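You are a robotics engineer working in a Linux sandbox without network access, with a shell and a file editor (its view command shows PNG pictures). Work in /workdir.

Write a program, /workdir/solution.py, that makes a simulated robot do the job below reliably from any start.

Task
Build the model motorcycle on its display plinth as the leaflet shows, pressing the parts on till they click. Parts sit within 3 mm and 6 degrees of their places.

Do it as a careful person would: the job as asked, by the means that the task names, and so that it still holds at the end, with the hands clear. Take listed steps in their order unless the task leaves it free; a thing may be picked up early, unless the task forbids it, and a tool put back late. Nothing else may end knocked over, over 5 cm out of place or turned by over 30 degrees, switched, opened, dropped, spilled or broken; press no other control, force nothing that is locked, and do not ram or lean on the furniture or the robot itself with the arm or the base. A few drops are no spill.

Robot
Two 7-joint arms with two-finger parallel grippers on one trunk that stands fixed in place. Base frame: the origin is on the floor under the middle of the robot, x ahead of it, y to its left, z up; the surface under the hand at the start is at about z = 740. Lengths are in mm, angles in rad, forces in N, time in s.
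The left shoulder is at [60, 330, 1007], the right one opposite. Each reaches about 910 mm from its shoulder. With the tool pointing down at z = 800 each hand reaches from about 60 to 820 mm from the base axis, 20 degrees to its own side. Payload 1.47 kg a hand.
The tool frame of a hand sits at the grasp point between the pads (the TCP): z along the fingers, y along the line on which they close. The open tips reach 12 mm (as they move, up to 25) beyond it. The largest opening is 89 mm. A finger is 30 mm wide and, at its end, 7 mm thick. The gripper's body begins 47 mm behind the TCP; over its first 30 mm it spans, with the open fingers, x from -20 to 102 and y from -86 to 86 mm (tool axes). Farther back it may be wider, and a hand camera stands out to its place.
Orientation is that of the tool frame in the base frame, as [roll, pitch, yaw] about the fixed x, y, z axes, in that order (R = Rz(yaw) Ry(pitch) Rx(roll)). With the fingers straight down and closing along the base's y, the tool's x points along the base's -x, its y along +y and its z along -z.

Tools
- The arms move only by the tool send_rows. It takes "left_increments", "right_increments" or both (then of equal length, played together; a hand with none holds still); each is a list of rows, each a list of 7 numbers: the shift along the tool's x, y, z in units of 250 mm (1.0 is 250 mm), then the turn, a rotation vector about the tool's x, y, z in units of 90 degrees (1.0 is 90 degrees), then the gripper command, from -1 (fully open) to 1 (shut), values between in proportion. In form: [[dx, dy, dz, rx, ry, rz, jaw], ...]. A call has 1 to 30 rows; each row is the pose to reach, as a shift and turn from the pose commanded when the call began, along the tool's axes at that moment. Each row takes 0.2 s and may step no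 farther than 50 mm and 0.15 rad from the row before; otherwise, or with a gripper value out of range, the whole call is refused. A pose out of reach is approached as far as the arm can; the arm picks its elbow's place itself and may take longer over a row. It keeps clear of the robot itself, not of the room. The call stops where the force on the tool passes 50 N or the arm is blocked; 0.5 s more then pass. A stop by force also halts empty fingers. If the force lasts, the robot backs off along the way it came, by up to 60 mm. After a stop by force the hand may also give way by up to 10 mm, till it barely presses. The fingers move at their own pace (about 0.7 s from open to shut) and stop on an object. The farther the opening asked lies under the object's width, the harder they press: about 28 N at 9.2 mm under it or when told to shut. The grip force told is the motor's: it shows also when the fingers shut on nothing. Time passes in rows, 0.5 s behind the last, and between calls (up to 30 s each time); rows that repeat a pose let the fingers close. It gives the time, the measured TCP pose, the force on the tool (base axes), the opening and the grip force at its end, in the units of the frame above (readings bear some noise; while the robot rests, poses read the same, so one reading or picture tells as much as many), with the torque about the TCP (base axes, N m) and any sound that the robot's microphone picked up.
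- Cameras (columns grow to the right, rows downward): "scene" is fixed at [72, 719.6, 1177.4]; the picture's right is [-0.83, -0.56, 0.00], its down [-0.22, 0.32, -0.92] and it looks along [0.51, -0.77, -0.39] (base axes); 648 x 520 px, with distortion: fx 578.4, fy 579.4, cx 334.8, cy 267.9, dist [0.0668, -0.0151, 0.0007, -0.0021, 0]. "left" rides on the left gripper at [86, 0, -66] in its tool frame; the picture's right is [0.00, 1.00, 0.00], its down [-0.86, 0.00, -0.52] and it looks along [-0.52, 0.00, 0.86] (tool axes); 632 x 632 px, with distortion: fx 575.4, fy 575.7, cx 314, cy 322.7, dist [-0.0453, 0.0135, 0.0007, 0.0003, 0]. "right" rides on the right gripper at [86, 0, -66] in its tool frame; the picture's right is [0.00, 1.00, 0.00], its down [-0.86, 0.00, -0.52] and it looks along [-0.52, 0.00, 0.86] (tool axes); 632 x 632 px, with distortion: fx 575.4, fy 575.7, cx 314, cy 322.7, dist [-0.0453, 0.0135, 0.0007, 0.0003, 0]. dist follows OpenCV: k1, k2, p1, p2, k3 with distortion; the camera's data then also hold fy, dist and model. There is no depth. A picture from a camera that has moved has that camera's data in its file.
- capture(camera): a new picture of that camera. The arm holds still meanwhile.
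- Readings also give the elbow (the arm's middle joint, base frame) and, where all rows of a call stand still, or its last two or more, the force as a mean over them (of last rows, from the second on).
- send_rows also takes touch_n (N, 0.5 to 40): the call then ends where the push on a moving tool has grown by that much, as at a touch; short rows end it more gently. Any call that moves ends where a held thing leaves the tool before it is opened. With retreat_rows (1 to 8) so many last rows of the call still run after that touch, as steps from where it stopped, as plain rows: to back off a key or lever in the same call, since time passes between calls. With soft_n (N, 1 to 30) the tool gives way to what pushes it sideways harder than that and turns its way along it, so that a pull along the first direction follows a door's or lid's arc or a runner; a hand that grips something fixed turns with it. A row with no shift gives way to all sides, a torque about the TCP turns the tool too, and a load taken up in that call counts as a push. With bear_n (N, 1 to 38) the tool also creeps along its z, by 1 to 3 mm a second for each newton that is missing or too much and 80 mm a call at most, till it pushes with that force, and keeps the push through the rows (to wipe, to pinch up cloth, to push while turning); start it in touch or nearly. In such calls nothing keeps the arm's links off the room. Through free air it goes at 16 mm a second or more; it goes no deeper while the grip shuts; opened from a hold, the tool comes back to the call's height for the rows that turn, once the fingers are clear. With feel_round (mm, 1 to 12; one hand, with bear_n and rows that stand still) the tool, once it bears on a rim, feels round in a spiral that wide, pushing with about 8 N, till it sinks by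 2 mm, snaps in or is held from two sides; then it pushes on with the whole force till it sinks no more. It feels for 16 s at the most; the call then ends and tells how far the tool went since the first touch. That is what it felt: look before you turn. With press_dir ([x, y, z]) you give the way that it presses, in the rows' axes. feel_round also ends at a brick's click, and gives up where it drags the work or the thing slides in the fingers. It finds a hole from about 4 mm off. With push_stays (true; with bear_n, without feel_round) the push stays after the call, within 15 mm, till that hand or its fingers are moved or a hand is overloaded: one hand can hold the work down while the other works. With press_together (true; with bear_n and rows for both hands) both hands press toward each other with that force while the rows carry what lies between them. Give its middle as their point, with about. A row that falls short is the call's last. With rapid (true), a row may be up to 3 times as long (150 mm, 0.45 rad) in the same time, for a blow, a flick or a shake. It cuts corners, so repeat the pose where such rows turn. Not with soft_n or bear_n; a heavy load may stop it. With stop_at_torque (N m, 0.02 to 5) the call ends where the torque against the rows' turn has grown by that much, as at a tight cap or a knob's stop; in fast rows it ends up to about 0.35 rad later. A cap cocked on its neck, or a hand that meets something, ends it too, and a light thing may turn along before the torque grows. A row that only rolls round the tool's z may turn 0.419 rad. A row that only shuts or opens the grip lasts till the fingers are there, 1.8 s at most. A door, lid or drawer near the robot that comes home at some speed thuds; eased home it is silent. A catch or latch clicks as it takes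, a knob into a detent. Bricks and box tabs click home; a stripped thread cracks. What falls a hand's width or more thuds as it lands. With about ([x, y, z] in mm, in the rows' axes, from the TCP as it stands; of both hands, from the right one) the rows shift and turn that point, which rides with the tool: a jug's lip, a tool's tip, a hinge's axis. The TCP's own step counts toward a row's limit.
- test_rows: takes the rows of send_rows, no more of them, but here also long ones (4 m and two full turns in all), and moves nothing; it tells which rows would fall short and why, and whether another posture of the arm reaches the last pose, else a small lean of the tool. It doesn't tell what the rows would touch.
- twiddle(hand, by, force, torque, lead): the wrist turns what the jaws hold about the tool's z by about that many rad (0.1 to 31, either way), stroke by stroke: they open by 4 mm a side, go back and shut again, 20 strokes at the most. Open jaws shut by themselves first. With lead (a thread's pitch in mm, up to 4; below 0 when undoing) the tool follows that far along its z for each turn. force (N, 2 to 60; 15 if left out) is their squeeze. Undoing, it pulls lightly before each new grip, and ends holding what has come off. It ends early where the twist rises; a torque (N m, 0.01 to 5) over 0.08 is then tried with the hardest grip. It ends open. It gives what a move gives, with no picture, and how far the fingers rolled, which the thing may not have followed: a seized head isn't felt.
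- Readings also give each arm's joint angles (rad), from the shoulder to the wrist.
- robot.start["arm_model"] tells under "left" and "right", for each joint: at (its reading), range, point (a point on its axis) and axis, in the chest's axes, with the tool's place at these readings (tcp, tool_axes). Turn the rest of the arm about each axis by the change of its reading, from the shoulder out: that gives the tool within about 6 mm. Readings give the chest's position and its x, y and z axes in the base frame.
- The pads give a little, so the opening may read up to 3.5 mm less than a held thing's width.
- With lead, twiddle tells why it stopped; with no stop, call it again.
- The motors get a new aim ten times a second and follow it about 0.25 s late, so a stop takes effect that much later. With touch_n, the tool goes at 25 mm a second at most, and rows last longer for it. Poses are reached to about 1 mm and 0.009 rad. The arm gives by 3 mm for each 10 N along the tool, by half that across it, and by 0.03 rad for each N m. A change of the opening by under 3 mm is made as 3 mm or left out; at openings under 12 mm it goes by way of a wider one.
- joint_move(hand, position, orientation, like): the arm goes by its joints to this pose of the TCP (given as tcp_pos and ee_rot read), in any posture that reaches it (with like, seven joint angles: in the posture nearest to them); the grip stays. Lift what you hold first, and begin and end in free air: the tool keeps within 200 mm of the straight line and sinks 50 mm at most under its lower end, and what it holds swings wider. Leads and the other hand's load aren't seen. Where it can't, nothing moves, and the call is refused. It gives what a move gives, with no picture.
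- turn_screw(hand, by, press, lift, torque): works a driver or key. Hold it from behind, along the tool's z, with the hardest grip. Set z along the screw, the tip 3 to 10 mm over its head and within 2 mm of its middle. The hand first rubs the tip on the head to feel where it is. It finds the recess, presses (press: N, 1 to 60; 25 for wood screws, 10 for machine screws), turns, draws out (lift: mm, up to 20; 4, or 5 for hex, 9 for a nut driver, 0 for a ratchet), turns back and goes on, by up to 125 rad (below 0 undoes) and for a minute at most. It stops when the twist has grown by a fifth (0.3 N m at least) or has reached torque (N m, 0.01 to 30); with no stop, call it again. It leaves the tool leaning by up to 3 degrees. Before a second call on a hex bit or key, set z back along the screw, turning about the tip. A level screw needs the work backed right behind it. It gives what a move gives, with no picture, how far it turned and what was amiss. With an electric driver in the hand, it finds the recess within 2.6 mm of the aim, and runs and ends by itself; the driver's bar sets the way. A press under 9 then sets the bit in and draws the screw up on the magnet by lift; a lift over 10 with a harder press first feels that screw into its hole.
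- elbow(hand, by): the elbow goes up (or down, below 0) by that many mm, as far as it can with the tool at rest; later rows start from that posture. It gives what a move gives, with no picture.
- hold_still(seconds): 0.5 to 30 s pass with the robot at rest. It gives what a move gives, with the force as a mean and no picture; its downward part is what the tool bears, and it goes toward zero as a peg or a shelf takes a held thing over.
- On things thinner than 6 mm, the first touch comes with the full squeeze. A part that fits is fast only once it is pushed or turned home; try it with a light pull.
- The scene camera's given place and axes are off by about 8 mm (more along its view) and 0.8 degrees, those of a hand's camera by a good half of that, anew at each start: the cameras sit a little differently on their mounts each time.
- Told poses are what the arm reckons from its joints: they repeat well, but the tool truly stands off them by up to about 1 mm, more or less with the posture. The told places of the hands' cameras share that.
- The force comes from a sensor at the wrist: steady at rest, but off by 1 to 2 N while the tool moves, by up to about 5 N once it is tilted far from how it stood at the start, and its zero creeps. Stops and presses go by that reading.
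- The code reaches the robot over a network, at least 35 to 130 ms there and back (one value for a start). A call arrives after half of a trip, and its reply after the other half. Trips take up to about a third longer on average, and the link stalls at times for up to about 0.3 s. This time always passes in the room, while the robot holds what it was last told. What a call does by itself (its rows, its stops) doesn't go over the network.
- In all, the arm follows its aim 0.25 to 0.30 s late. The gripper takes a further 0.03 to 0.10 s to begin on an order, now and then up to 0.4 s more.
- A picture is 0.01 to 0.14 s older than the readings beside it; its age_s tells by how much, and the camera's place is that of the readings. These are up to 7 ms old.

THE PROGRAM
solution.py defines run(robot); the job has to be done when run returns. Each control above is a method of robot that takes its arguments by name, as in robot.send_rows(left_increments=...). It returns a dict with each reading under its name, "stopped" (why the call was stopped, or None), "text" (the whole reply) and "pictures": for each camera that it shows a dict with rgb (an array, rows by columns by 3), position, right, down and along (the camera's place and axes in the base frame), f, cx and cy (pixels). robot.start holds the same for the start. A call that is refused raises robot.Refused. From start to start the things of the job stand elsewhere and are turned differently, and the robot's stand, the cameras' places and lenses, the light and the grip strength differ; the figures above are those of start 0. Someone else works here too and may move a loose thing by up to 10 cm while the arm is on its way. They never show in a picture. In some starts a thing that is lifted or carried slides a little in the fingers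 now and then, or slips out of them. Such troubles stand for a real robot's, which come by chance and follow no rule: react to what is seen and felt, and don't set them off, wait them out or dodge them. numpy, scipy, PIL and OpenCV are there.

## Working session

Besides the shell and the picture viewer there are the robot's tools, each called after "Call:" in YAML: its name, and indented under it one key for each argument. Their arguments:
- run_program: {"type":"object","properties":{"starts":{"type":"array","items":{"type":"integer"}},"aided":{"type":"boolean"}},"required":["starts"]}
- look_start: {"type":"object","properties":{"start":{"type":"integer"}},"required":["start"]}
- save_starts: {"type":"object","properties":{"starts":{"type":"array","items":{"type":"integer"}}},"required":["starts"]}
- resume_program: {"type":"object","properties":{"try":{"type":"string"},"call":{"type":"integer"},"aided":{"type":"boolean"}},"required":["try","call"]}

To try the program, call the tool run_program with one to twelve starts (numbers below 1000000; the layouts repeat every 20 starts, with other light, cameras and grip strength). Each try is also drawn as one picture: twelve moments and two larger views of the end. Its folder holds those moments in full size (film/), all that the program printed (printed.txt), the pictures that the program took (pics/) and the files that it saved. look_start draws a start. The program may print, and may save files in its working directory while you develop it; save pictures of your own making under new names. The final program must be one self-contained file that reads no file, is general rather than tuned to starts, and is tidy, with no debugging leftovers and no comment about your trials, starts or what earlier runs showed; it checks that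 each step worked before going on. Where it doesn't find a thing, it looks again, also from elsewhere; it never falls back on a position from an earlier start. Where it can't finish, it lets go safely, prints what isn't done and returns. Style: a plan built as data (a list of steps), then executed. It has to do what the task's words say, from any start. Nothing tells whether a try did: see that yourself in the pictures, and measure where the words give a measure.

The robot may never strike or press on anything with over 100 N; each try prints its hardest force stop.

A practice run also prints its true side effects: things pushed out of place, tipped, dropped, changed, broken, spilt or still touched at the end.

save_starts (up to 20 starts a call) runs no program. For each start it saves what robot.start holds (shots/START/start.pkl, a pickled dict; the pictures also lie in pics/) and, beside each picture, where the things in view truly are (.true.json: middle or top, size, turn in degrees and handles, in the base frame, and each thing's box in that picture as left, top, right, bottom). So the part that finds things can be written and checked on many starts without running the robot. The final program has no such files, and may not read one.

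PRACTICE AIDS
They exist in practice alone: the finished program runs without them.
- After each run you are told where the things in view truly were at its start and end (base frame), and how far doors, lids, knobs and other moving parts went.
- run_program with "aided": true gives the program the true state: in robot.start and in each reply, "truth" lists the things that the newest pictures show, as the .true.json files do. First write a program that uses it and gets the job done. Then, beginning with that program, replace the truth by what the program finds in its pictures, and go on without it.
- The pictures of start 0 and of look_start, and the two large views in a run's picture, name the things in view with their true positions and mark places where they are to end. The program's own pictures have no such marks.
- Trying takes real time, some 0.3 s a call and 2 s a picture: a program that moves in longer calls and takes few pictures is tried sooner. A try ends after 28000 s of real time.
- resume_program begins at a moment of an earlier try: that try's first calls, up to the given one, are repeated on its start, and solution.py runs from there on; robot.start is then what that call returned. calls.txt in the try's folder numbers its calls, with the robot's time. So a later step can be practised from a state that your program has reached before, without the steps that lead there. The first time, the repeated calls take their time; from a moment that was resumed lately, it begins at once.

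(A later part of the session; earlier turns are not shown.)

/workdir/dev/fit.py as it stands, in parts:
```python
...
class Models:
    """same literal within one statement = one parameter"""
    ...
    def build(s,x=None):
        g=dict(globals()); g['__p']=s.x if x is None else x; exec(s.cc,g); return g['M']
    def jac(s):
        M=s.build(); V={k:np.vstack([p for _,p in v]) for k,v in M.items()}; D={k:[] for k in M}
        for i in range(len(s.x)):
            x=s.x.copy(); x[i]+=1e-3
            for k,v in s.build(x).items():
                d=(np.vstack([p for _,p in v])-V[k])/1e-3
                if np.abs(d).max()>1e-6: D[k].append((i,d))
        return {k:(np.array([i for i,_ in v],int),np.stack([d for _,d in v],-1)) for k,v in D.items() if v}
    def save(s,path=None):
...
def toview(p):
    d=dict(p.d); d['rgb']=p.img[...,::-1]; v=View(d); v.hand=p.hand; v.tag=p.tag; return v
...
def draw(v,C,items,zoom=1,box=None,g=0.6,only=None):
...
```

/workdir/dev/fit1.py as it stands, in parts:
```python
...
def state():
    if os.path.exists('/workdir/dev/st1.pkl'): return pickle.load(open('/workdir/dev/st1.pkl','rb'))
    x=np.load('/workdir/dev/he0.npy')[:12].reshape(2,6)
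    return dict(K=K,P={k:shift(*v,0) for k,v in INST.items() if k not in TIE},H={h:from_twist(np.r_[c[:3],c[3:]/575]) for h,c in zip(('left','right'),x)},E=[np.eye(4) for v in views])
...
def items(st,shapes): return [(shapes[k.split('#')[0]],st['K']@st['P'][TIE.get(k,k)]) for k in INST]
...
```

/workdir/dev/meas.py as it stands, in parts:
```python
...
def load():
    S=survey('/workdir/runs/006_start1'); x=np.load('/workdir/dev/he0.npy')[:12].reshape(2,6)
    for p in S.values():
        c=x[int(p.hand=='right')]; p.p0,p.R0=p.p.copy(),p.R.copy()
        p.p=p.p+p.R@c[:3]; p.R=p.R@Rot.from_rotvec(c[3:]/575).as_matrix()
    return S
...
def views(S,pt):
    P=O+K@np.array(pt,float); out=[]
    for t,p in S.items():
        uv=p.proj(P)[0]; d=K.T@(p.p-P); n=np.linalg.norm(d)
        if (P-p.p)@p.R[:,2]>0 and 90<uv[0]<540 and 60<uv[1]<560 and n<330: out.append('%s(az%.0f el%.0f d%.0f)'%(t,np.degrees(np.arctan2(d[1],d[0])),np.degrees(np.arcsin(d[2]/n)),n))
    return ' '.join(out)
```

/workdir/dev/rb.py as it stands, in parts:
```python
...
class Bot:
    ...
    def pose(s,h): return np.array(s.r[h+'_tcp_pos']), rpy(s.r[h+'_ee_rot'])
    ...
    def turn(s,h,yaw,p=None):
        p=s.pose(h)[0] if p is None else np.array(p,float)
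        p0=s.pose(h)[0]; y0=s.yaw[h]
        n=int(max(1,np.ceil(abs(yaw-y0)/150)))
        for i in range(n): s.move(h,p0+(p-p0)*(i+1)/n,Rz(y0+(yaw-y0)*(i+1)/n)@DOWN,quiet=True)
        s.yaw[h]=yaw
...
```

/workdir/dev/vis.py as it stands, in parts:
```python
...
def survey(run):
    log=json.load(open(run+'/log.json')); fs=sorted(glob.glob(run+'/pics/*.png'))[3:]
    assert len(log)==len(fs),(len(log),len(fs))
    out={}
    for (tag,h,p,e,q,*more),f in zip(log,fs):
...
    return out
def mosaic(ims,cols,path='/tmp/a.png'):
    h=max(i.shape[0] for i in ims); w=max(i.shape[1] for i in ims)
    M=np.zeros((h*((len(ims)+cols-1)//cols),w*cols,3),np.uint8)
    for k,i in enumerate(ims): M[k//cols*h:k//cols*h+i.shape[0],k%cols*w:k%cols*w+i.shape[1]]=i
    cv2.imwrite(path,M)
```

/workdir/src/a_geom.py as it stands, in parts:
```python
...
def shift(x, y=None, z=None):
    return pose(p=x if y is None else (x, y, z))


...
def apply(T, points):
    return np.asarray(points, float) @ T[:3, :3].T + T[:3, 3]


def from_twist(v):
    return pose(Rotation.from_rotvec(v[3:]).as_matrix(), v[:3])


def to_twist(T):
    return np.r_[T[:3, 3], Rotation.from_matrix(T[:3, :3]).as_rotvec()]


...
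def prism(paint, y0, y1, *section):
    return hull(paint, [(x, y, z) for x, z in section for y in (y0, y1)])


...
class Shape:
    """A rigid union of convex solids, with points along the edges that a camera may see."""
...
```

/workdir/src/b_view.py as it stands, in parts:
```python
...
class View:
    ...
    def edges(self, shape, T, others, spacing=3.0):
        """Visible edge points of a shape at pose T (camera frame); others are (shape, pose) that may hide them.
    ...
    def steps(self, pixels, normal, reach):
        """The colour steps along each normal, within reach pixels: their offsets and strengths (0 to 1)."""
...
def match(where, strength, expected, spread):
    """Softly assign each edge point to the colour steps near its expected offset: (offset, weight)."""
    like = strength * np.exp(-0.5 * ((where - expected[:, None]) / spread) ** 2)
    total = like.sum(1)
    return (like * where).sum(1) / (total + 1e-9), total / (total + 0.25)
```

```bash
cd /workdir; cat dev/fit.py; cat dev/fit1.py; cat dev/vis.py
```

```text
import sys,re,json,os,time;sys.path.insert(0,'/workdir/dev')
import scipy.sparse as sp
exec(open('/workdir/src/a_geom.py').read()); exec(open('/workdir/src/b_view.py').read())
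import vis
NUM=re.compile(r'\$(-?\d+\.\d+t?)')
class Models:
    """same literal within one statement = one parameter"""
    def __init__(s,path='/workdir/dev/models.txt'):
        s.path=path; s.text=open(path).read(); s.x=[]; s.own=[]
        parts=re.split(r'(?m)^(?=\S)',s.text); s.code=''; s.tmpl=''
        for st in parts:
            seen={}
            def sub(m):
                if m.group(1) not in seen or m.group(1)[-1]!='t': seen[m.group(1)]=len(s.x); s.x.append(float(m.group(1).rstrip('t'))); s.own.append(m.group(1)[-1]=='t')
                return '__p[%d]'%seen[m.group(1)]
            s.code+=NUM.sub(sub,st)
        s.x=np.array(s.x); s.x0=s.x.copy(); s.cc=compile(s.code,'m','exec')
    def build(s,x=None):
        g=dict(globals()); g['__p']=s.x if x is None else x; exec(s.cc,g); return g['M']
    def jac(s):
        M=s.build(); V={k:np.vstack([p for _,p in v]) for k,v in M.items()}; D={k:[] for k in M}
        for i in range(len(s.x)):
            x=s.x.copy(); x[i]+=1e-3
            for k,v in s.build(x).items():
                d=(np.vstack([p for _,p in v])-V[k])/1e-3
                if np.abs(d).max()>1e-6: D[k].append((i,d))
        return {k:(np.array([i for i,_ in v],int),np.stack([d for _,d in v],-1)) for k,v in D.items() if v}
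    def save(s,path=None):
        open(path or s.path,'w').write(re.sub(r'__p\[(\d+)\]',lambda m:('$%.4ft'%(round(s.x[int(m.group(1))],2)+int(m.group(1))%49*1e-4) if s.own[int(m.group(1))] else '$%.2f'%s.x[int(m.group(1))]),s.code))
def toview(p):
    d=dict(p.d); d['rgb']=p.img[...,::-1]; v=View(d); v.hand=p.hand; v.tag=p.tag; return v
CAMT=pose(np.array([[0,1,0],[-0.8552,0,-0.5183],[-0.5183,0,0.8552]]).T,(86,0,-66))
def fingermask(uv): return (uv[:,1]>410)&((uv[:,0]<135)|(uv[:,0]>510))
def draw(v,C,items,zoom=1,box=None,g=0.6,only=None):
    rel=[(sh,inv(C)@T) for sh,T in items]
    im=((v.rgb[...,::-1]/255.)**g*255).astype(np.uint8)
    x0,y0,x1,y1=box or (0,0,*v.size)
    A=np.array([[zoom,0,(0.5-x0)*zoom-0.5],[0,zoom,(0.5-y0)*zoom-0.5]])
    im=cv2.warpAffine(im,A,(int((x1-x0)*zoom),int((y1-y0)*zoom)),flags=cv2.INTER_CUBIC)
    for k,(sh,T) in enumerate(rel):
        if only is not None and k not in only: continue
        _,uv,_,_=v.edges(sh,T,rel,max(1.5,4/zoom))
        for u in uv@A[:,:2].T+A[:,2]: cv2.circle(im,(int(round(u[0])),int(round(u[1]))),0 if zoom<1.4 else 1,(0,255,0) if k%2 else (0,0,255),-1)
    return im
from fit import *
import pickle
S=vis.survey('/workdir/runs/006_start1'); views=[toview(p) for p in S.values()]
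K=shift(430,-12,746)@turn(Z,-86)
INST={'plinth':(112,123),'board':(112,123),'wide wheel':(-208,182.5),'wide stand':(-208,182.5),'narrow wheel':(432,183),'narrow stand':(432,183),'frame':(0,3),'engine':(207,3.5),'cylinder':(296.5,-49),'cylinder#2':(297,13),'exhaust':(20,-91),'backbone':(450,38),'backbone stand':(450,38),'fender':(-213,68),'saddle':(-267,-27.5),'tank':(196,-82),'fork':(462,110),'fork stand':(462,110),'handlebar':(497.5,-57),'handlebar stand':(497.5,-57),'lamp':(382,-62),'lamp stand':(382,-62),'pannier':(-263,-91),'pannier#2':(-169,-91),'pad':(-168,-28)}
TIE={'board':'plinth','backbone stand':'backbone','fork stand':'fork','handlebar stand':'handlebar','lamp stand':'lamp'}
def state():
    if os.path.exists('/workdir/dev/st1.pkl'): return pickle.load(open('/workdir/dev/st1.pkl','rb'))
    x=np.load('/workdir/dev/he0.npy')[:12].reshape(2,6)
    return dict(K=K,P={k:shift(*v,0) for k,v in INST.items() if k not in TIE},H={h:from_twist(np.r_[c[:3],c[3:]/575]) for h,c in zip(('left','right'),x)},E=[np.eye(4) for v in views])
def cam(st,i): return views[i].told@st['H'][views[i].hand]@st['E'][i]
def items(st,shapes): return [(shapes[k.split('#')[0]],st['K']@st['P'][TIE.get(k,k)]) for k in INST]
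def run(schedule,free=True,psig=2.0):
    st=state(); m=Models(); names=list(st['P']); sig=np.where(np.abs(m.x)<1.001,0.05,1)*psig
    for reach,spread in schedule:
        shapes={k:Shape(v) for k,v in m.build().items()}; D=m.jac(); its=items(st,shapes)
        oH=6; oE=oH+12; oP=oE+6*len(views); oX=oP+6*len(names); n=oX+len(m.x)
        Js=[];W=[];Sg=[];tags=[]
        for i,v in enumerate(views):
            C=cam(st,i); rel=[(sh,inv(C)@T) for sh,T in its]
            for k,(sh,T) in zip(INST,rel):
                c=apply(T,sh.middle)
                if c[2]-sh.radius>330 or np.abs(c[:2]).max()>0.6*c[2]+1.2*sh.radius: continue
                pick,uv,nrm,g=v.edges(sh,T,rel,4 if k!='board' else 10)
                Pc=apply(T,sh.points[pick]); ok=~fingermask(uv)&(Pc[:,2]<360)
                pick,uv,nrm,g,Pc=pick[ok],uv[ok],nrm[ok],g[ok],Pc[ok]
                if len(pick)<3: continue
                w,s=v.steps(uv,nrm,reach); gl=g@T[:3,:3]
                Jc=-np.c_[g,np.cross(Pc,g)]; Jp=np.c_[gl,np.cross(sh.points[pick],gl)]
                TK=inv(C)@st['K']; gk=g@TK[:3,:3]; Jk=np.c_[gk,np.cross(apply(inv(TK),Pc),gk)]
                cols=[np.arange(6),oH+6*(v.hand=='right')+np.arange(6),oE+6*i+np.arange(6),oP+6*names.index(TIE.get(k,k))+np.arange(6)]; vals=[Jk,Jc,Jc,Jp]
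                if k.split('#')[0] in D:
                    idx,dV=D[k.split('#')[0]]; a,b,t=[z[pick] for z in sh.blend]
                    vals.append(np.einsum('ni,nip->np',gl,dV[a]*(1-t)[:,None,None]+dV[b]*t[:,None,None])); cols.append(oX+idx)
                cols=np.concatenate(cols); vals=np.hstack(vals); r,c=np.nonzero(np.abs(vals)>1e-7)
                Js.append(sp.csr_matrix((vals[r,c],(r,cols[c])),shape=(len(pick),n))); W.append(w); Sg.append(s); tags+=[k]*len(pick)
        J=sp.vstack(Js).tocsr(); W=np.vstack(W); Sg=np.vstack(Sg); tags=np.array(tags)
        pr=np.r_[[1e-3,1e-3,5,.01,.01,1e-6],[10,10,10,.02,.02,.02]*2,[.4,.4,.4,.001,.001,.001]*len(views),[5,5,1e-3,1e-6,1e-6,.03]*len(names),sig if free else sig*1e-4]
        cur=np.r_[np.zeros(18),np.concatenate([to_twist(e) for e in st['E']]),np.zeros(6*len(names)),m.x-m.x0]
        d=np.zeros(n)
        for it in range(6):
            off,w=match(W,Sg,J@d,spread); w=w/(4*spread**2+1)
            A=(J.T@sp.diags(w)@J).toarray()+np.diag(1/pr**2); d=np.linalg.solve(A,J.T@(w*off)-cur/pr**2)
        st['K']=st['K']@from_twist(d[:6])
        for j,h in enumerate(('left','right')): st['H'][h]=st['H'][h]@from_twist(d[oH+6*j:oH+6*j+6])
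        for i in range(len(views)): st['E'][i]=st['E'][i]@from_twist(d[oE+6*i:oE+6*i+6])
        for j,k in enumerate(names): st['P'][k]=st['P'][k]@from_twist(d[oP+6*j:oP+6*j+6])
        m.x=m.x+d[oX:]
        off,w=match(W,Sg,J@d,0.7)
        print(reach,spread,len(w),'mean w %.3f'%w.mean(),flush=True)
    print({k:round(w[tags==k].mean(),2).item() for k in INST})
    for h in st['H']: print(h,np.round(to_twist(st['H'][h])*[1,1,1,1e3,1e3,1e3],2))
    print('K',np.round(to_twist(inv(K)@st['K']),4),'E rms',np.round(np.std([to_twist(e) for e in st['E']],0),4))
    pickle.dump(st,open('/workdir/dev/st1.pkl','wb')); m.save()
def show(tags,path='/tmp/a.png',cols=3,zoom=1):
    st=state(); shapes={k:Shape(v) for k,v in Models().build().items()}; its=items(st,shapes); ims=[]
    for t in tags:
        t,k,size=(t,None,0) if isinstance(t,str) else t
        i=[v.tag for v in views].index(t); box=None; z=zoom
        if k:
            sh,T=its[list(INST).index(k)]; u=views[i].project(apply(inv(cam(st,i))@T,sh.vertices)); c=(u.min(0)+u.max(0))/2; r=(u.max(0)-u.min(0)).max()/2+10
            box=(c[0]-r,c[1]-r,c[0]+r,c[1]+r); z=size/(2*r)
        ims.append(draw(views[i],cam(st,i),its,z,box)[::-1,::-1])
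    vis.mosaic(ims,cols,path)
import numpy as np, cv2, json, glob, pickle
from scipy.spatial.transform import Rotation as Rot
def Rz(a): return Rot.from_euler('z', a, degrees=True).as_matrix()
def Ry(a): return Rot.from_euler('y', a, degrees=True).as_matrix()
def Rx(a): return Rot.from_euler('x', a, degrees=True).as_matrix()
class Pic:
        s.path=path
        d=json.load(open(path[:-4]+'.json')); s.d=d
        s.img=cv2.imread(path)
        s.p=np.array(d['position'],float)
        R=np.array([d['right'],d['down'],d['along']],float).T
        u,_,v=np.linalg.svd(R); s.R=u@v
        s.K=np.array([[d['f'],0,d['cx']],[0,d['fy'],d['cy']],[0,0,1.]]); s.dist=np.array(d['dist'],float)
    def ray(s,uv):
        n=cv2.undistortPoints(np.array(uv,float).reshape(-1,1,2),s.K,s.dist).reshape(-1,2)
        r=np.c_[n,np.ones(len(n))]@s.R.T
        return r/np.linalg.norm(r,axis=1)[:,None]
    def proj(s,P):
        c=(np.array(P,float).reshape(-1,3)-s.p)@s.R
        x,y=c[:,0]/c[:,2],c[:,1]/c[:,2]; r2=x*x+y*y
        k1,k2,p1,p2,k3=s.dist; g=1+k1*r2+k2*r2*r2
        xd=x*g+2*p1*x*y+p2*(r2+2*x*x); yd=y*g+p1*(r2+2*y*y)+2*p2*x*y
        return np.c_[s.K[0,0]*xd+s.K[0,2],s.K[1,1]*yd+s.K[1,2]]
    def onz(s,uv,z):
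        r=s.ray(uv); return s.p+r*((z-s.p[2])/r[:,2])[:,None]
def tri(obs):
    A=np.zeros((3,3));b=np.zeros(3)
    for pic,uv in obs:
        r=pic.ray(uv)[0]; M=np.eye(3)-np.outer(r,r); A+=M; b+=M@pic.p
    X=np.linalg.solve(A,b)
    return X,[float(np.round(np.linalg.norm(p.proj(X)[0]-uv),1)) for p,uv in obs]
def survey(run):
    log=json.load(open(run+'/log.json')); fs=sorted(glob.glob(run+'/pics/*.png'))[3:]
    assert len(log)==len(fs),(len(log),len(fs))
    out={}
    for (tag,h,p,e,q,*more),f in zip(log,fs):
        pic=Pic(f); pic.hand=h; pic.tcp=np.array(p); pic.eul=e; pic.q=q; pic.tag=tag; pic.more=more; out[tag]=pic
    return out
def mosaic(ims,cols,path='/tmp/a.png'):
    h=max(i.shape[0] for i in ims); w=max(i.shape[1] for i in ims)
    M=np.zeros((h*((len(ims)+cols-1)//cols),w*cols,3),np.uint8)
    for k,i in enumerate(ims): M[k//cols*h:k//cols*h+i.shape[0],k%cols*w:k%cols*w+i.shape[1]]=i
    cv2.imwrite(path,M)
```

View /workdir/start0/pics/000_scene.png

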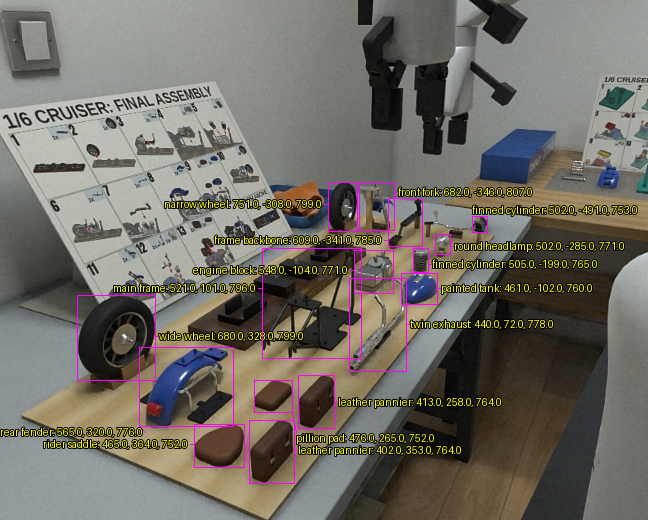

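```bash
cd /workdir; ls runs/005_start1/pics runs/007_start1/pics | head -80; cat solution.py; cat dev/g.py; python -c "
import pickle
s=pickle.load(open('shots/1/start.pkl','rb'))
print(s.keys()); import json; print(json.dumps(s['arm_model']))"; ls shots/1 shots/1/pics
```

```text
runs/005_start1/pics:
000_left.json
000_left.png
000_right.json
000_right.png
000_scene.json
000_scene.png
005_left.json
005_left.png
007_left.json
007_left.png
009_left.json
009_left.png
012_left.json
012_left.png
014_left.json
014_left.png
016_left.json
016_left.png
019_left.json
019_left.png
021_left.json
021_left.png
023_left.json
023_left.png
028_right.json
028_right.png
031_right.json
031_right.png
033_right.json
033_right.png
035_right.json
035_right.png
038_right.json
038_right.png
040_right.json
040_right.png

runs/007_start1/pics:
000_left.json
000_left.png
000_right.json
000_right.png
000_scene.json
000_scene.png
009_left.json
009_left.png
011_left.json
011_left.png
014_left.json
014_left.png
019_left.json
019_left.png
023_left.json
023_left.png
026_left.json
026_left.png
028_left.json
028_left.png
034_right.json
034_right.png
037_right.json
037_right.png
039_right.json
039_right.png
041_right.json
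041_right.png
044_right.json
044_right.png
046_right.json
046_right.png
048_right.json
048_right.png
import sys,json; sys.path.insert(0,'/workdir/dev')
from rb import *
def run(robot):
    b=Bot(robot)
    b.turn('left',0,[400,330,1050])
    G=np.array([430,-120,960.])
    b.turn('right',0,G)
    b.turn('left',270,[430,280,1050])
    R=Rz(270)@Ry(-45)@DOWN
    for yaw in (0,-45,-90):
        b.turn('right',yaw,G)
        b.look('left',G+[0,0,25],300,R,'g%d_-1'%yaw)
        for g in ((0.3,1) if yaw!=-45 else ()):
            b.rows('right',[b.pose('right')]*5,g); print(g,b.r['right_width'],b.r['right_finger_force'])
            b.snap('left','g%d_%g'%(yaw,g)); b.log[-1]+=(b.r['right_tcp_pos'],b.r['right_ee_rot'],b.r['right_width'])
        b.rows('right',[b.pose('right')]*5,-1)
    b.move('left',[430,330,1050],Rz(270)@DOWN)
    b.turn('right',-90,[300,-300,930])
    for g in (-1,-0.5,0,0.3,0.6,0.8,1):
        b.rows('right',[b.pose('right')]*5,g); print(g,b.r['right_width'],b.r['right_finger_force'])
        b.snap('right','own_%g'%g)
    print(b.r['text'])
    print(robot.test_rows(left_increments=[list(b.pose('left')[1].T@(np.array([554,-134,885])-b.pose('left')[0])/250)+[0,0,0,-1]])['text'])
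    json.dump(b.log,open('log.json','w'))
from fit1 import *
import meas
st=state(); S=vis.survey('/workdir/runs/007_start1')
def tool(p,h):
    m=p.more[0]; return pose(Rotation.from_euler('xyz',m[h+'_ee_rot']).as_matrix(),m[h+'_tcp_pos'])
def r(tag,plane,c,ur,vr,s,g=0.5):
    p=S[tag]; C=toview(p).told@st['H'][p.hand]; T=inv(tool(p,'right'))@C
    q=vis.Pic(p.path); q.tag=tag; q.p=T[:3,3]; q.R=T[:3,:3]; meas.O=np.zeros(3); meas.K=np.eye(3)
    return meas.rect(q,np.zeros(3),plane,c,ur,vr,s,g)
if __name__=='__main__':
    vis.mosaic([r('g0_-1','y',48,(-60,120),(-190,30),2.8),r('g-90_-1','x',0,(-100,100),(-190,30),2.8),r('g-90_0.3','x',0,(-100,100),(-190,30),2.8)],3,'/tmp/c.png')
    vis.mosaic([r('g0_1','y',5,(-50,50),(-70,30),5),r('g-90_0.3','x',15,(-50,50),(-70,30),5),r('g-90_1','x',15,(-50,50),(-70,30),5)],3,'/tmp/d.png')
dict_keys(['stopped', 'text', 'clock', 'left_tcp_pos', 'left_ee_rot', 'left_wrist_force', 'left_moment', 'left_width', 'left_finger_force', 'left_joint angles', 'left_elbow', 'right_tcp_pos', 'right_ee_rot', 'right_wrist_force', 'right_moment', 'right_width', 'right_finger_force', 'right_joint angles', 'right_elbow', 'chest position', 'chest axes', 'pictures', 'arm_model'])
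{"left": {"at": [0.60214, -0.14923, 0.10315, 1.92946, 0.01588, 1.36171, -2.44032], "range": [[-3.05433, 3.05433], [-2.02458, 2.05949], [-3.05433, 3.05433], [-0.05236, 3.15905], [-3.05433, 3.05433], [-1.65806, 3.10669], [-3.05433, 3.05433]], "point": [[60.0, 330.0, 0.0], [60.0, 330.0, 0.0], [24.1, 354.7, 289.7], [63.6, 321.0, 297.5], [331.1, 93.6, 301.9], [331.1, 93.6, 301.9], [389.1, 44.6, 204.8]], "axis": [[0.0, 0.0, -1.0], [0.5664, 0.8241, 0.0], [0.1226, -0.0843, -0.9889], [0.6474, 0.762, 0.0153], [-0.7474, 0.6308, 0.2085], [0.6449, 0.7642, -0.0002], [0.0009, -0.0005, 1.0]], "slides": [false, false, false, false, false, false, false], "tcp": [389.0, 44.7, 55.0], "tool_axes": [[-1.0, -0.0003, 0.0009], [-0.0003, 1.0, 0.0005], [-0.0009, 0.0005, -1.0]]}, "right": {"at": [1.39993, -0.76236, -0.97407, 2.05425, -0.60807, 1.5783, -2.56302], "range": [[-3.05433, 3.05433], [-2.02458, 2.05949], [-3.05433, 3.05433], [-0.05236, 3.15905], [-3.05433, 3.05433], [-1.65806, 3.10669], [-3.05433, 3.05433]], "point": [[60.0, -330.0, 0.0], [60.0, -330.0, 0.0], [25.6, -529.4, 211.9], [72.0, -515.7, 232.3], [382.6, -365.9, 298.4], [382.6, -365.9, 298.4], [446.3, -324.4, 201.4]], "axis": [[0.0, 0.0, 1.0], [-0.9854, 0.1701, 0.0], [-0.1175, -0.6805, 0.7233], [-0.452, 0.6851, 0.5712], [0.8375, 0.5464, 0.0073], [-0.5464, 0.8375, 0.0], [-0.0001, -0.0001, -1.0]], "slides": [false, false, false, false, false, false, false], "tcp": [446.3, -324.4, 51.6], "tool_axes": [[-1.0, 0.0004, 0.0001], [0.0004, 1.0, -0.0001], [-0.0001, -0.0001, -1.0]]}}
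shots/1:
pics
start.pkl

shots/1/pics:
000_left.json
000_left.png
000_left.true.json
000_right.json
000_right.png
000_right.true.json
000_scene.json
000_scene.png
000_scene.true.json
```

```bash
cd /workdir/dev; python g.py && python -c "
import cv2,sys
sys.path.insert(0,'.')
import vis
S=vis.survey('/workdir/runs/007_start1')
vis.mosaic([cv2.resize(S[t].img,None,fx=0.75,fy=0.75) for t in ('own_-1','own_0','own_0.6','g0_-1','g-90_0.3','g-45_-1')],3,'/tmp/a.png')
"
```

```text
(no output)
```

View /tmp/a.png

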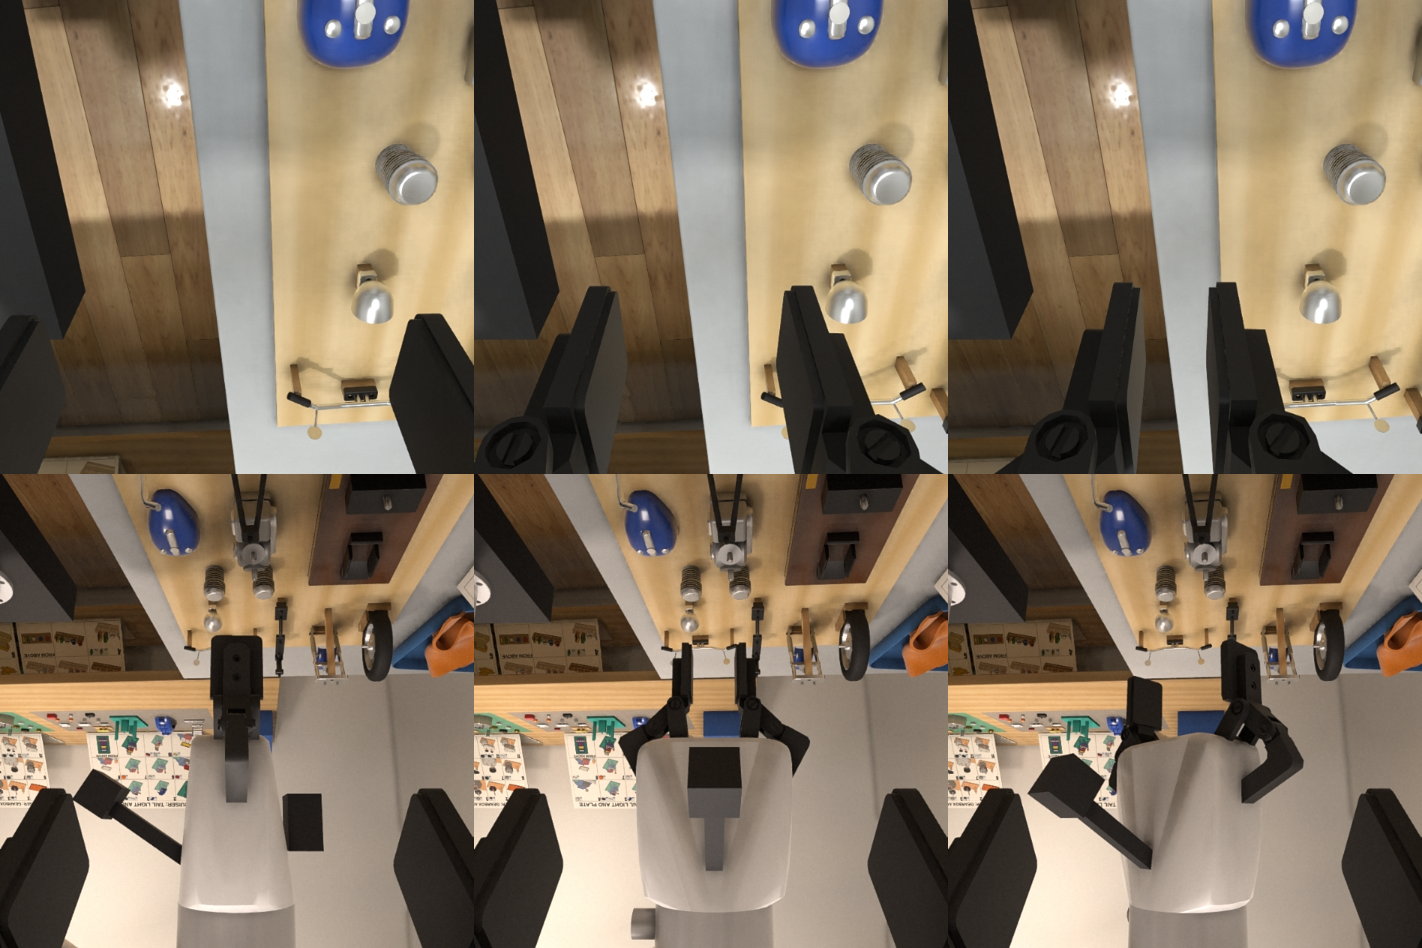

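View /tmp/c.png

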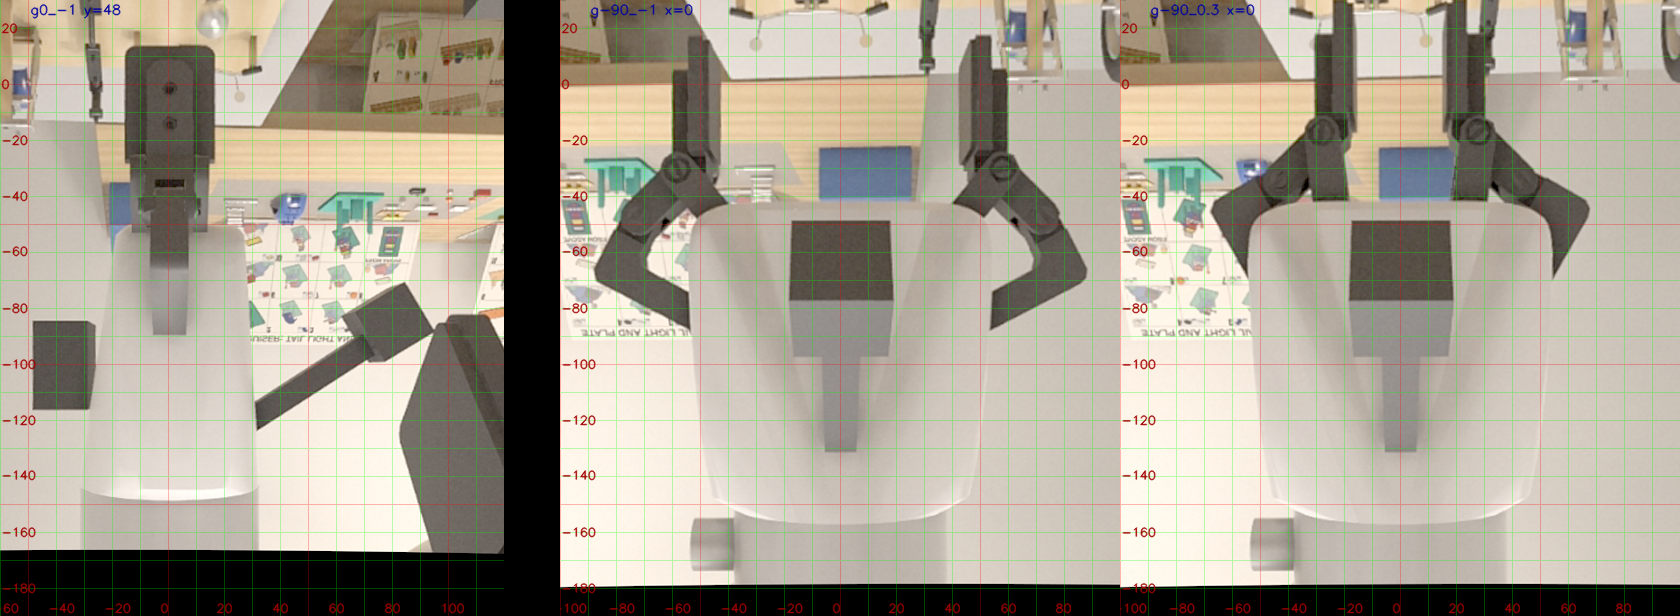

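```bash
cd /workdir/dev; cat > fing.txt <<'E'
M = {}
M['finger'] = (prism('finger', $0.001t, $6.8t, (-$15.5t, $-40.0t), (-$15.5t, $-2.5t), (-$13.0t, $0.002t), ($13.0t, $0.002t), ($15.5t, $-2.5t), ($15.5t, $-40.0t))
    + prism('finger', 6, $12.5, (-$8.0t, -43), (-$8.0t, $-10.0t), (-$4.0t, $-5.0t), ($4.0t, $-5.0t), ($8.0t, $-10.0t), ($8.0t, -43)))
E
cat > fitf.py <<'E'
from fit1 import *
st=state(); S=vis.survey('/workdir/runs/007_start1')
def tip(w): y=35.465-(88.9-w)/2; return 12+np.sqrt(55**2-y*y)-42.04
V=[]
for t,p in S.items():
    m=p.more[0]; w=m[p.hand+'_width']; v=toview(p); v.w=w
    Tt=pose(Rotation.from_euler('xyz',m[p.hand+'_ee_rot']).as_matrix(),m[p.hand+'_tcp_pos'])
    v.M=inv(Tt)@v.told; V.append(v)
    if t in('own_-1','own_0','g0_-1'): print(t,w,np.round(v.M,4))
for v in views[::12]: v.w=88.9; v.M=[u.M for u in V if u.hand==v.hand][0]; V.append(v)
m=Models('/workdir/dev/fing.txt')
def fingers(sh,w): return [(sh,turn(Z,a)@shift(0,w/2,tip(w))) for a in (0,180)]
for reach,spread in ((10,5),(6,3),(4,1.5),(3,1),(3,0.8)):
    sh=Shape(m.build()['finger']); idx,dV=m.jac()['finger']; J=[];W=[];G=[]
    for v in V:
        rel=[(s,inv(v.M@st['H'][v.hand])@T) for s,T in fingers(sh,v.w)]
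        for s,T in rel:
            pick,uv,nrm,g=v.edges(s,T,rel,4)
            a,b,t=[z[pick] for z in sh.blend]; J.append(np.einsum('ni,nip->np',g@T[:3,:3],dV[a]*(1-t)[:,None,None]+dV[b]*t[:,None,None]))
            w,s=v.steps(uv,nrm,reach); W.append(w);G.append(s)
    J=np.vstack(J);W=np.vstack(W);G=np.vstack(G); d=np.zeros(len(idx))
    for it in range(6):
        off,w=match(W,G,J@d,spread); w=w/(4*spread**2+1); d=np.linalg.solve(J.T@(J*w[:,None])+np.eye(len(d))/4,J.T@(w*off))
    m.x[idx]+=d; print(np.round(m.x,2))
sh=Shape(m.build()['finger'])
ims=[draw(v,v.M@st['H'][v.hand],fingers(sh,v.w),1.1,(0,350,632,632),g=0.4) for v in V if v.tag in('own_-1','own_-0.5','own_0','own_0.6','own_1','g0_-1')]
vis.mosaic(ims,2,'/tmp/a.png')
E
python fitf.py
```

```text
g0_-1 88.9 [[ 3.00000e-04 -8.55600e-01 -5.17600e-01  8.71536e+01]
 [ 1.00000e+00  4.00000e-04 -0.00000e+00 -1.02700e+00]
 [ 2.00000e-04 -5.17600e-01  8.55600e-01 -6.54650e+01]
 [ 0.00000e+00  0.00000e+00  0.00000e+00  1.00000e+00]]
own_-1 88.9 [[ 6.00000e-04 -8.55900e-01 -5.17200e-01  8.58020e+01]
 [ 1.00000e+00  6.00000e-04  0.00000e+00  1.01870e+00]
 [ 3.00000e-04 -5.17200e-01  8.55900e-01 -6.67004e+01]
 [ 0.00000e+00  0.00000e+00  0.00000e+00  1.00000e+00]]
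own_0 43.9 [[ 6.00000e-04 -8.55900e-01 -5.17200e-01  8.58018e+01]
 [ 1.00000e+00  6.00000e-04  1.00000e-04  9.18700e-01]
 [ 3.00000e-04 -5.17200e-01  8.55900e-01 -6.67004e+01]
 [ 0.00000e+00  0.00000e+00  0.00000e+00  1.00000e+00]]
[  0.11   7.59  15.08 -39.29  -2.13  11.79  -1.42  13.41   8.28  -9.07
   2.71  -5.97]
[  0.1    7.79  14.85 -39.12  -1.68  10.67  -1.53  13.75   8.16  -9.28
   2.71  -5.97]
[  0.12   7.88  14.76 -39.09  -1.4   10.32  -1.53  13.91   8.16  -9.04
   2.71  -5.97]
[  0.13   7.92  14.74 -39.05  -1.42  10.32  -1.53  13.92   8.1   -8.93
   2.71  -5.97]
[  0.13   7.93  14.73 -38.99  -1.33  10.32  -1.53  13.79   8.22  -9.02
   2.71  -5.97]
```

```bash
cd /workdir; python - <<'E'
import json,glob,pickle,numpy as np
for n in range(20):
    T={}
    for f in glob.glob(f'shots/{n}/pics/*.true.json'):
        d=json.load(open(f)); d=d if isinstance(d,list) else d.get('things',d)
        for t in d: T[t['name']]=t
    if n==0: print(T['main frame'], list(T))
    s=pickle.load(open(f'shots/{n}/start.pkl','rb'))
    f=T['main frame']; print(n,{k:v for k,v in f.items() if k not in('name','box','size')}, s['chest position'], s['left_tcp_pos'], s['right_tcp_pos'])
E
```

```text
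{'name': 'main frame', 'centre': [521.0, 101.0, 796.0], 'size': [228.0, 78.0, 99.0], 'yaw': -84.0, 'tilt': 0, 'foot_top_z': [746.0, 845.0], 'box': [69, 282, 386, 423]} ['wide wheel', 'narrow wheel', 'finned cylinder', 'pillion pad', 'leather pannier', 'main frame', 'engine block', 'twin exhaust', 'frame backbone', 'rear fender', 'painted tank', 'rider saddle', 'front fork', 'round headlamp']
0 {'centre': [521.0, 101.0, 796.0], 'yaw': -84.0, 'tilt': 0, 'foot_top_z': [746.0, 845.0]} [-0.1, 0.0, 1007.0] [358.4, 158.0, 1091.0] [473.8, -203.2, 987.5]
1 {'centre': [430.0, -12.0, 796.0], 'yaw': -86.0, 'tilt': 0, 'foot_top_z': [746.0, 845.0]} [0.0, -0.2, 1007.0] [388.9, 44.8, 1062.0] [446.2, -324.6, 1058.5]
2 {'centre': [467.0, -22.0, 796.0], 'yaw': -93.0, 'tilt': 0, 'foot_top_z': [746.0, 845.0]} [0.1, -0.0, 1006.9] [451.0, 104.1, 1008.1] [428.9, -342.9, 1054.0]
3 {'centre': [479.0, -62.0, 796.0], 'yaw': -92.0, 'tilt': 0, 'foot_top_z': [746.0, 845.0]} [0.1, 0.3, 1006.9] [462.5, 16.7, 1024.3] [450.1, -363.4, 1054.0]
4 {'centre': [460.0, 88.0, 796.0], 'yaw': -84.0, 'tilt': 0, 'foot_top_z': [746.0, 845.0]} [-0.2, 0.1, 1007.2] [439.3, 145.4, 1009.3] [437.5, -150.4, 994.2]
5 {'centre': [453.0, 146.0, 796.0], 'yaw': -89.0, 'tilt': 0, 'foot_top_z': [746.0, 845.0]} [-0.0, -0.0, 1007.0] [478.8, 237.9, 988.5] [446.2, -123.3, 999.2]
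6 {'centre': [437.0, 89.0, 796.0], 'yaw': -89.0, 'tilt': 0, 'foot_top_z': [746.0, 845.0]} [-0.1, -0.1, 1007.0] [422.1, 188.3, 1041.0] [414.1, -207.2, 1073.7]
7 {'centre': [428.0, 100.0, 796.0], 'yaw': -86.0, 'tilt': 0, 'foot_top_z': [746.0, 845.0]} [-0.0, 0.1, 1006.8] [414.6, 204.9, 1091.7] [438.5, -147.7, 1065.0]
8 {'centre': [463.0, 152.0, 796.0], 'yaw': -85.0, 'tilt': 0, 'foot_top_z': [746.0, 845.0]} [-0.1, 0.1, 1007.1] [406.1, 222.1, 1034.0] [437.1, -152.4, 1014.6]
9 {'centre': [388.0, 7.0, 796.0], 'yaw': -90.0, 'tilt': 0, 'foot_top_z': [746.0, 845.0]} [0.2, -0.0, 1007.2] [453.2, 94.0, 1033.8] [403.2, -227.1, 1057.4]
10 {'centre': [460.0, -9.0, 796.0], 'yaw': -89.0, 'tilt': 0, 'foot_top_z': [746.0, 845.0]} [0.1, -0.1, 1007.0] [389.0, 46.9, 1075.2] [431.8, -345.7, 1069.0]
11 {'centre': [357.0, 131.0, 796.0], 'yaw': -89.0, 'tilt': 0, 'foot_top_z': [746.0, 845.0]} [0.1, -0.2, 1007.1] [444.3, 290.5, 1027.9] [376.9, -106.6, 1092.1]
12 {'centre': [438.0, 92.0, 796.0], 'yaw': -85.0, 'tilt': 0, 'foot_top_z': [746.0, 845.0]} [0.0, -0.1, 1007.0] [471.5, 199.1, 994.4] [437.7, -149.9, 1043.9]
13 {'centre': [484.0, 88.0, 796.0], 'yaw': -83.0, 'tilt': 0, 'foot_top_z': [746.0, 845.0]} [0.3, 0.1, 1007.0] [418.2, 198.9, 1034.5] [420.2, -195.1, 1067.4]
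14 {'centre': [451.0, 184.0, 796.0], 'yaw': -86.0, 'tilt': 0, 'foot_top_z': [746.0, 845.0]} [0.0, 0.1, 1007.0] [401.0, 300.7, 1084.2] [455.3, -85.3, 1010.8]
15 {'centre': [479.0, 86.0, 796.0], 'yaw': -86.0, 'tilt': 0, 'foot_top_z': [746.0, 845.0]} [0.2, 0.1, 1007.0] [427.0, 177.0, 1034.3] [360.6, -152.9, 1083.7]
16 {'centre': [391.0, 106.0, 796.0], 'yaw': -93.0, 'tilt': 0, 'foot_top_z': [746.0, 845.0]} [-0.1, 0.0, 1007.0] [433.0, 162.5, 1062.5] [481.0, -195.5, 995.1]
17 {'centre': [433.0, 80.0, 796.0], 'yaw': -88.0, 'tilt': 0, 'foot_top_z': [746.0, 845.0]} [0.1, 0.2, 1007.2] [421.8, 190.5, 1069.5] [352.2, -170.7, 1094.9]
18 {'centre': [479.0, 72.0, 796.0], 'yaw': -85.0, 'tilt': 0, 'foot_top_z': [746.0, 845.0]} [-0.0, -0.2, 1007.0] [374.8, 112.7, 1081.1] [445.0, -241.5, 1094.1]
19 {'centre': [460.0, -21.0, 796.0], 'yaw': -95.0, 'tilt': 0, 'foot_top_z': [746.0, 845.0]} [-0.0, 0.1, 1007.0] [384.5, 78.0, 1097.3] [471.0, -400.6, 1050.1]
```

View /tmp/a.png

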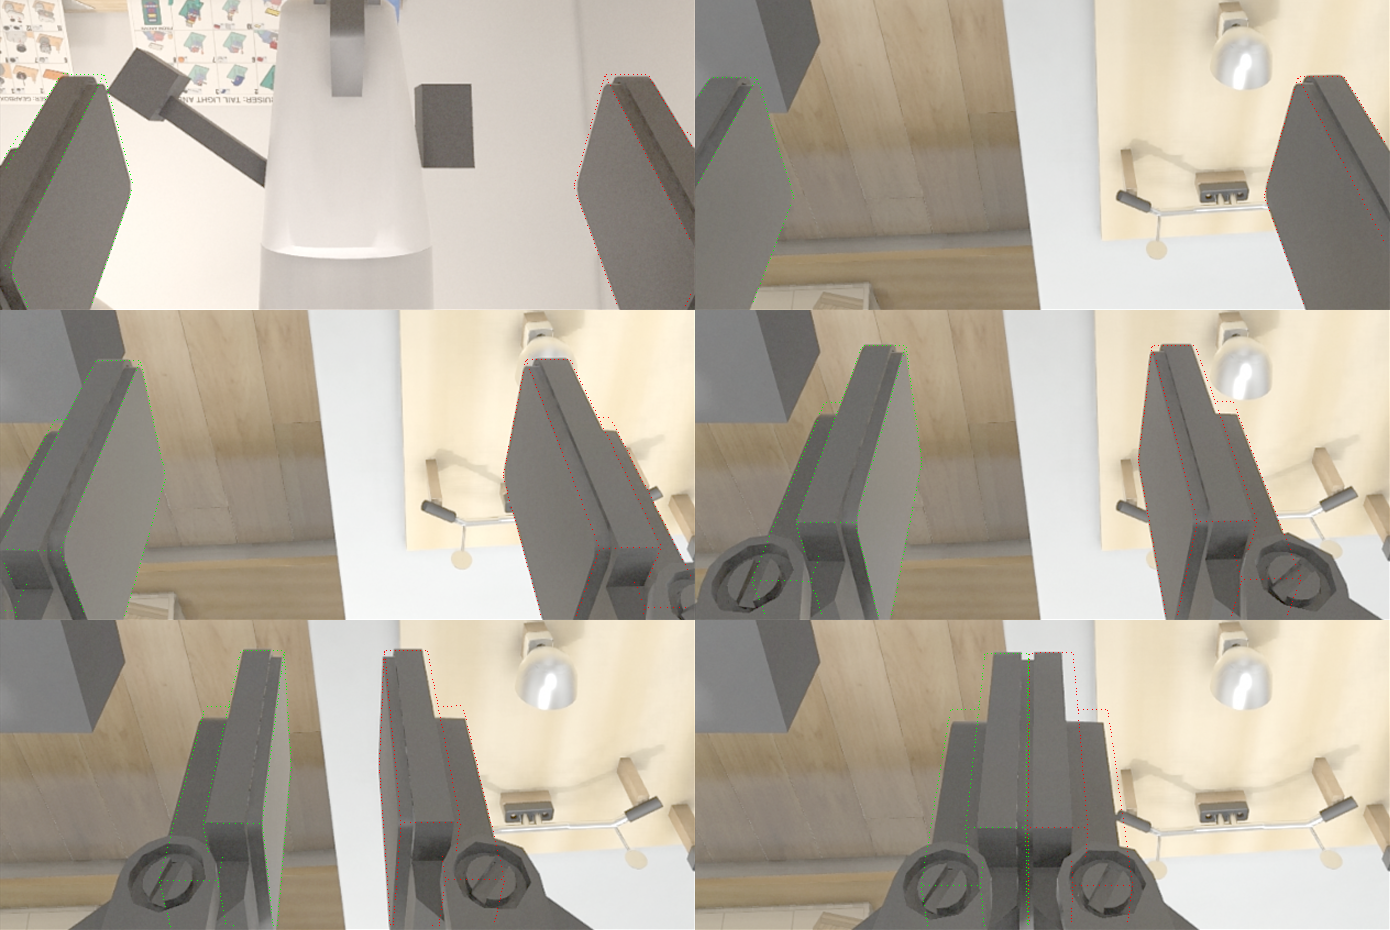

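```bash
cd /workdir/dev; cat > fing.txt <<'E'
M = {}
M['finger'] = (prism('finger', $1.5t, $7.2t, (-$15.3t, $-39.0t), (-$15.3t, $-3.5t), (-$11.5t, $0.002t), ($11.5t, $0.002t), ($15.3t, $-3.5t), ($15.3t, $-39.0t))
    + prism('pad', 0, $1.5t, (-$14.5t, $-38.5t), (-$14.5t, $-3.7t), (-$11.2t, $-0.8t), ($11.2t, $-0.8t), ($14.5t, $-3.7t), ($14.5t, $-38.5t))
    + prism('finger', 6, $13.2, (-$8.0t, -43), (-$8.0t, $-11.0t), (-$3.0t, $-6.5t), ($3.0t, $-6.5t), ($8.0t, $-11.0t), ($8.0t, -43)))
E
python - <<'E'
s=open('fitf.py').read()
a=s.index('for reach,spread'); b=s.index("sh=Shape(m.build()['finger'])\nims")
s=s[:a]+'''F={h:np.eye(4) for h in ('left','right')}
for reach,spread in ((10,5),(6,3),(4,1.5),(3,1),(3,0.8),(3,0.7),(3,0.7)):
    sh=Shape(m.build()['finger']); idx,dV=m.jac()['finger']; J=[];W=[];G=[]
    for v in V:
        A=inv(v.M@st['H'][v.hand])@F[v.hand]
        rel=[(s,A@T) for s,T in fingers(sh,v.w)]
        for s,T in rel:
            pick,uv,nrm,g=v.edges(s,T,rel,4); ok=sh.points[pick,2]>-36; pick,uv,nrm,g=pick[ok],uv[ok],nrm[ok],g[ok]
            a,b,t=[z[pick] for z in sh.blend]; j=np.zeros((len(pick),12)); gl=g@A[:3,:3]; k=6*(v.hand=='right'); j[:,k:k+6]=np.c_[gl,np.cross(apply(inv(A)@T,sh.points[pick]),gl)]
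            J.append(np.c_[j,np.einsum('ni,nip->np',g@T[:3,:3],dV[a]*(1-t)[:,None,None]+dV[b]*t[:,None,None])])
            w,s=v.steps(uv,nrm,reach); W.append(w);G.append(s)
    J=np.vstack(J);W=np.vstack(W);G=np.vstack(G); d=np.zeros(J.shape[1]); pr=np.r_[[.5,.5,.3,.002,.002,.002]*2,np.ones(len(idx))*.5]; cur=np.r_[to_twist(F['left']),to_twist(F['right']),m.x-m.x0]
    for it in range(6):
        off,w=match(W,G,J@d,spread); w=w/(4*spread**2+1); d=np.linalg.solve(J.T@(J*w[:,None])+np.diag(pr**-2),J.T@(w*off)-cur/pr**2)
    m.x[idx]+=d[12:]
    for k,h in enumerate(F): F[h]=F[h]@from_twist(d[6*k:6*k+6])
print(np.round(m.x,2),[np.round(to_twist(f),4) for f in F.values()]); m.save('/tmp/fing.txt')
'''+s[b:].replace("v.M@st['H'][v.hand],","inv(F[v.hand])@v.M@st['H'][v.hand],").replace("'own_-0.5',","").replace("'own_0.6',","")
open('fitf.py','w').write(s)
E
python fitf.py; cat /tmp/fing.txt
```

```text
g0_-1 88.9 [[ 3.00000e-04 -8.55600e-01 -5.17600e-01  8.71536e+01]
 [ 1.00000e+00  4.00000e-04 -0.00000e+00 -1.02700e+00]
 [ 2.00000e-04 -5.17600e-01  8.55600e-01 -6.54650e+01]
 [ 0.00000e+00  0.00000e+00  0.00000e+00  1.00000e+00]]
own_-1 88.9 [[ 6.00000e-04 -8.55900e-01 -5.17200e-01  8.58020e+01]
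 [ 1.00000e+00  6.00000e-04  0.00000e+00  1.01870e+00]
 [ 3.00000e-04 -5.17200e-01  8.55900e-01 -6.67004e+01]
 [ 0.00000e+00  0.00000e+00  0.00000e+00  1.00000e+00]]
own_0 43.9 [[ 6.00000e-04 -8.55900e-01 -5.17200e-01  8.58018e+01]
 [ 1.00000e+00  6.00000e-04  1.00000e-04  9.18700e-01]
 [ 3.00000e-04 -5.17200e-01  8.55900e-01 -6.67004e+01]
 [ 0.00000e+00  0.00000e+00  0.00000e+00  1.00000e+00]]
[  1.12   6.    17.22 -39.17  -4.36  10.88   0.57  14.66 -38.5   -3.33
  12.56  -1.48  14.02   7.77 -11.89   2.95  -6.56] [array([ 2.757e-01,  2.110e-02, -6.525e-01,  5.000e-04, -1.500e-03,
       -4.000e-04]), array([ 0.2166, -0.1733,  0.0161, -0.0014, -0.0028, -0.0027])]
M = {}
M['finger'] = (prism('finger', $1.1200t, $6.0001t, (-$17.2202t, $-39.1697t), (-$17.2202t, $-4.3596t), (-$10.8805t, $0.5706t), ($10.8805t, $0.5706t), ($17.2202t, $-4.3596t), ($17.2202t, $-39.1697t))
    + prism('pad', 0, $1.1200t, (-$14.6607t, $-38.4992t), (-$14.6607t, $-3.3291t), (-$12.5610t, $-1.4789t), ($12.5610t, $-1.4789t), ($14.6607t, $-3.3291t), ($14.6607t, $-38.4992t))
    + prism('finger', 6, $14.02, (-$7.7713t, -43), (-$7.7713t, $-11.8886t), (-$2.9515t, $-6.5584t), ($2.9515t, $-6.5584t), ($7.7713t, $-11.8886t), ($7.7713t, -43)))
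```

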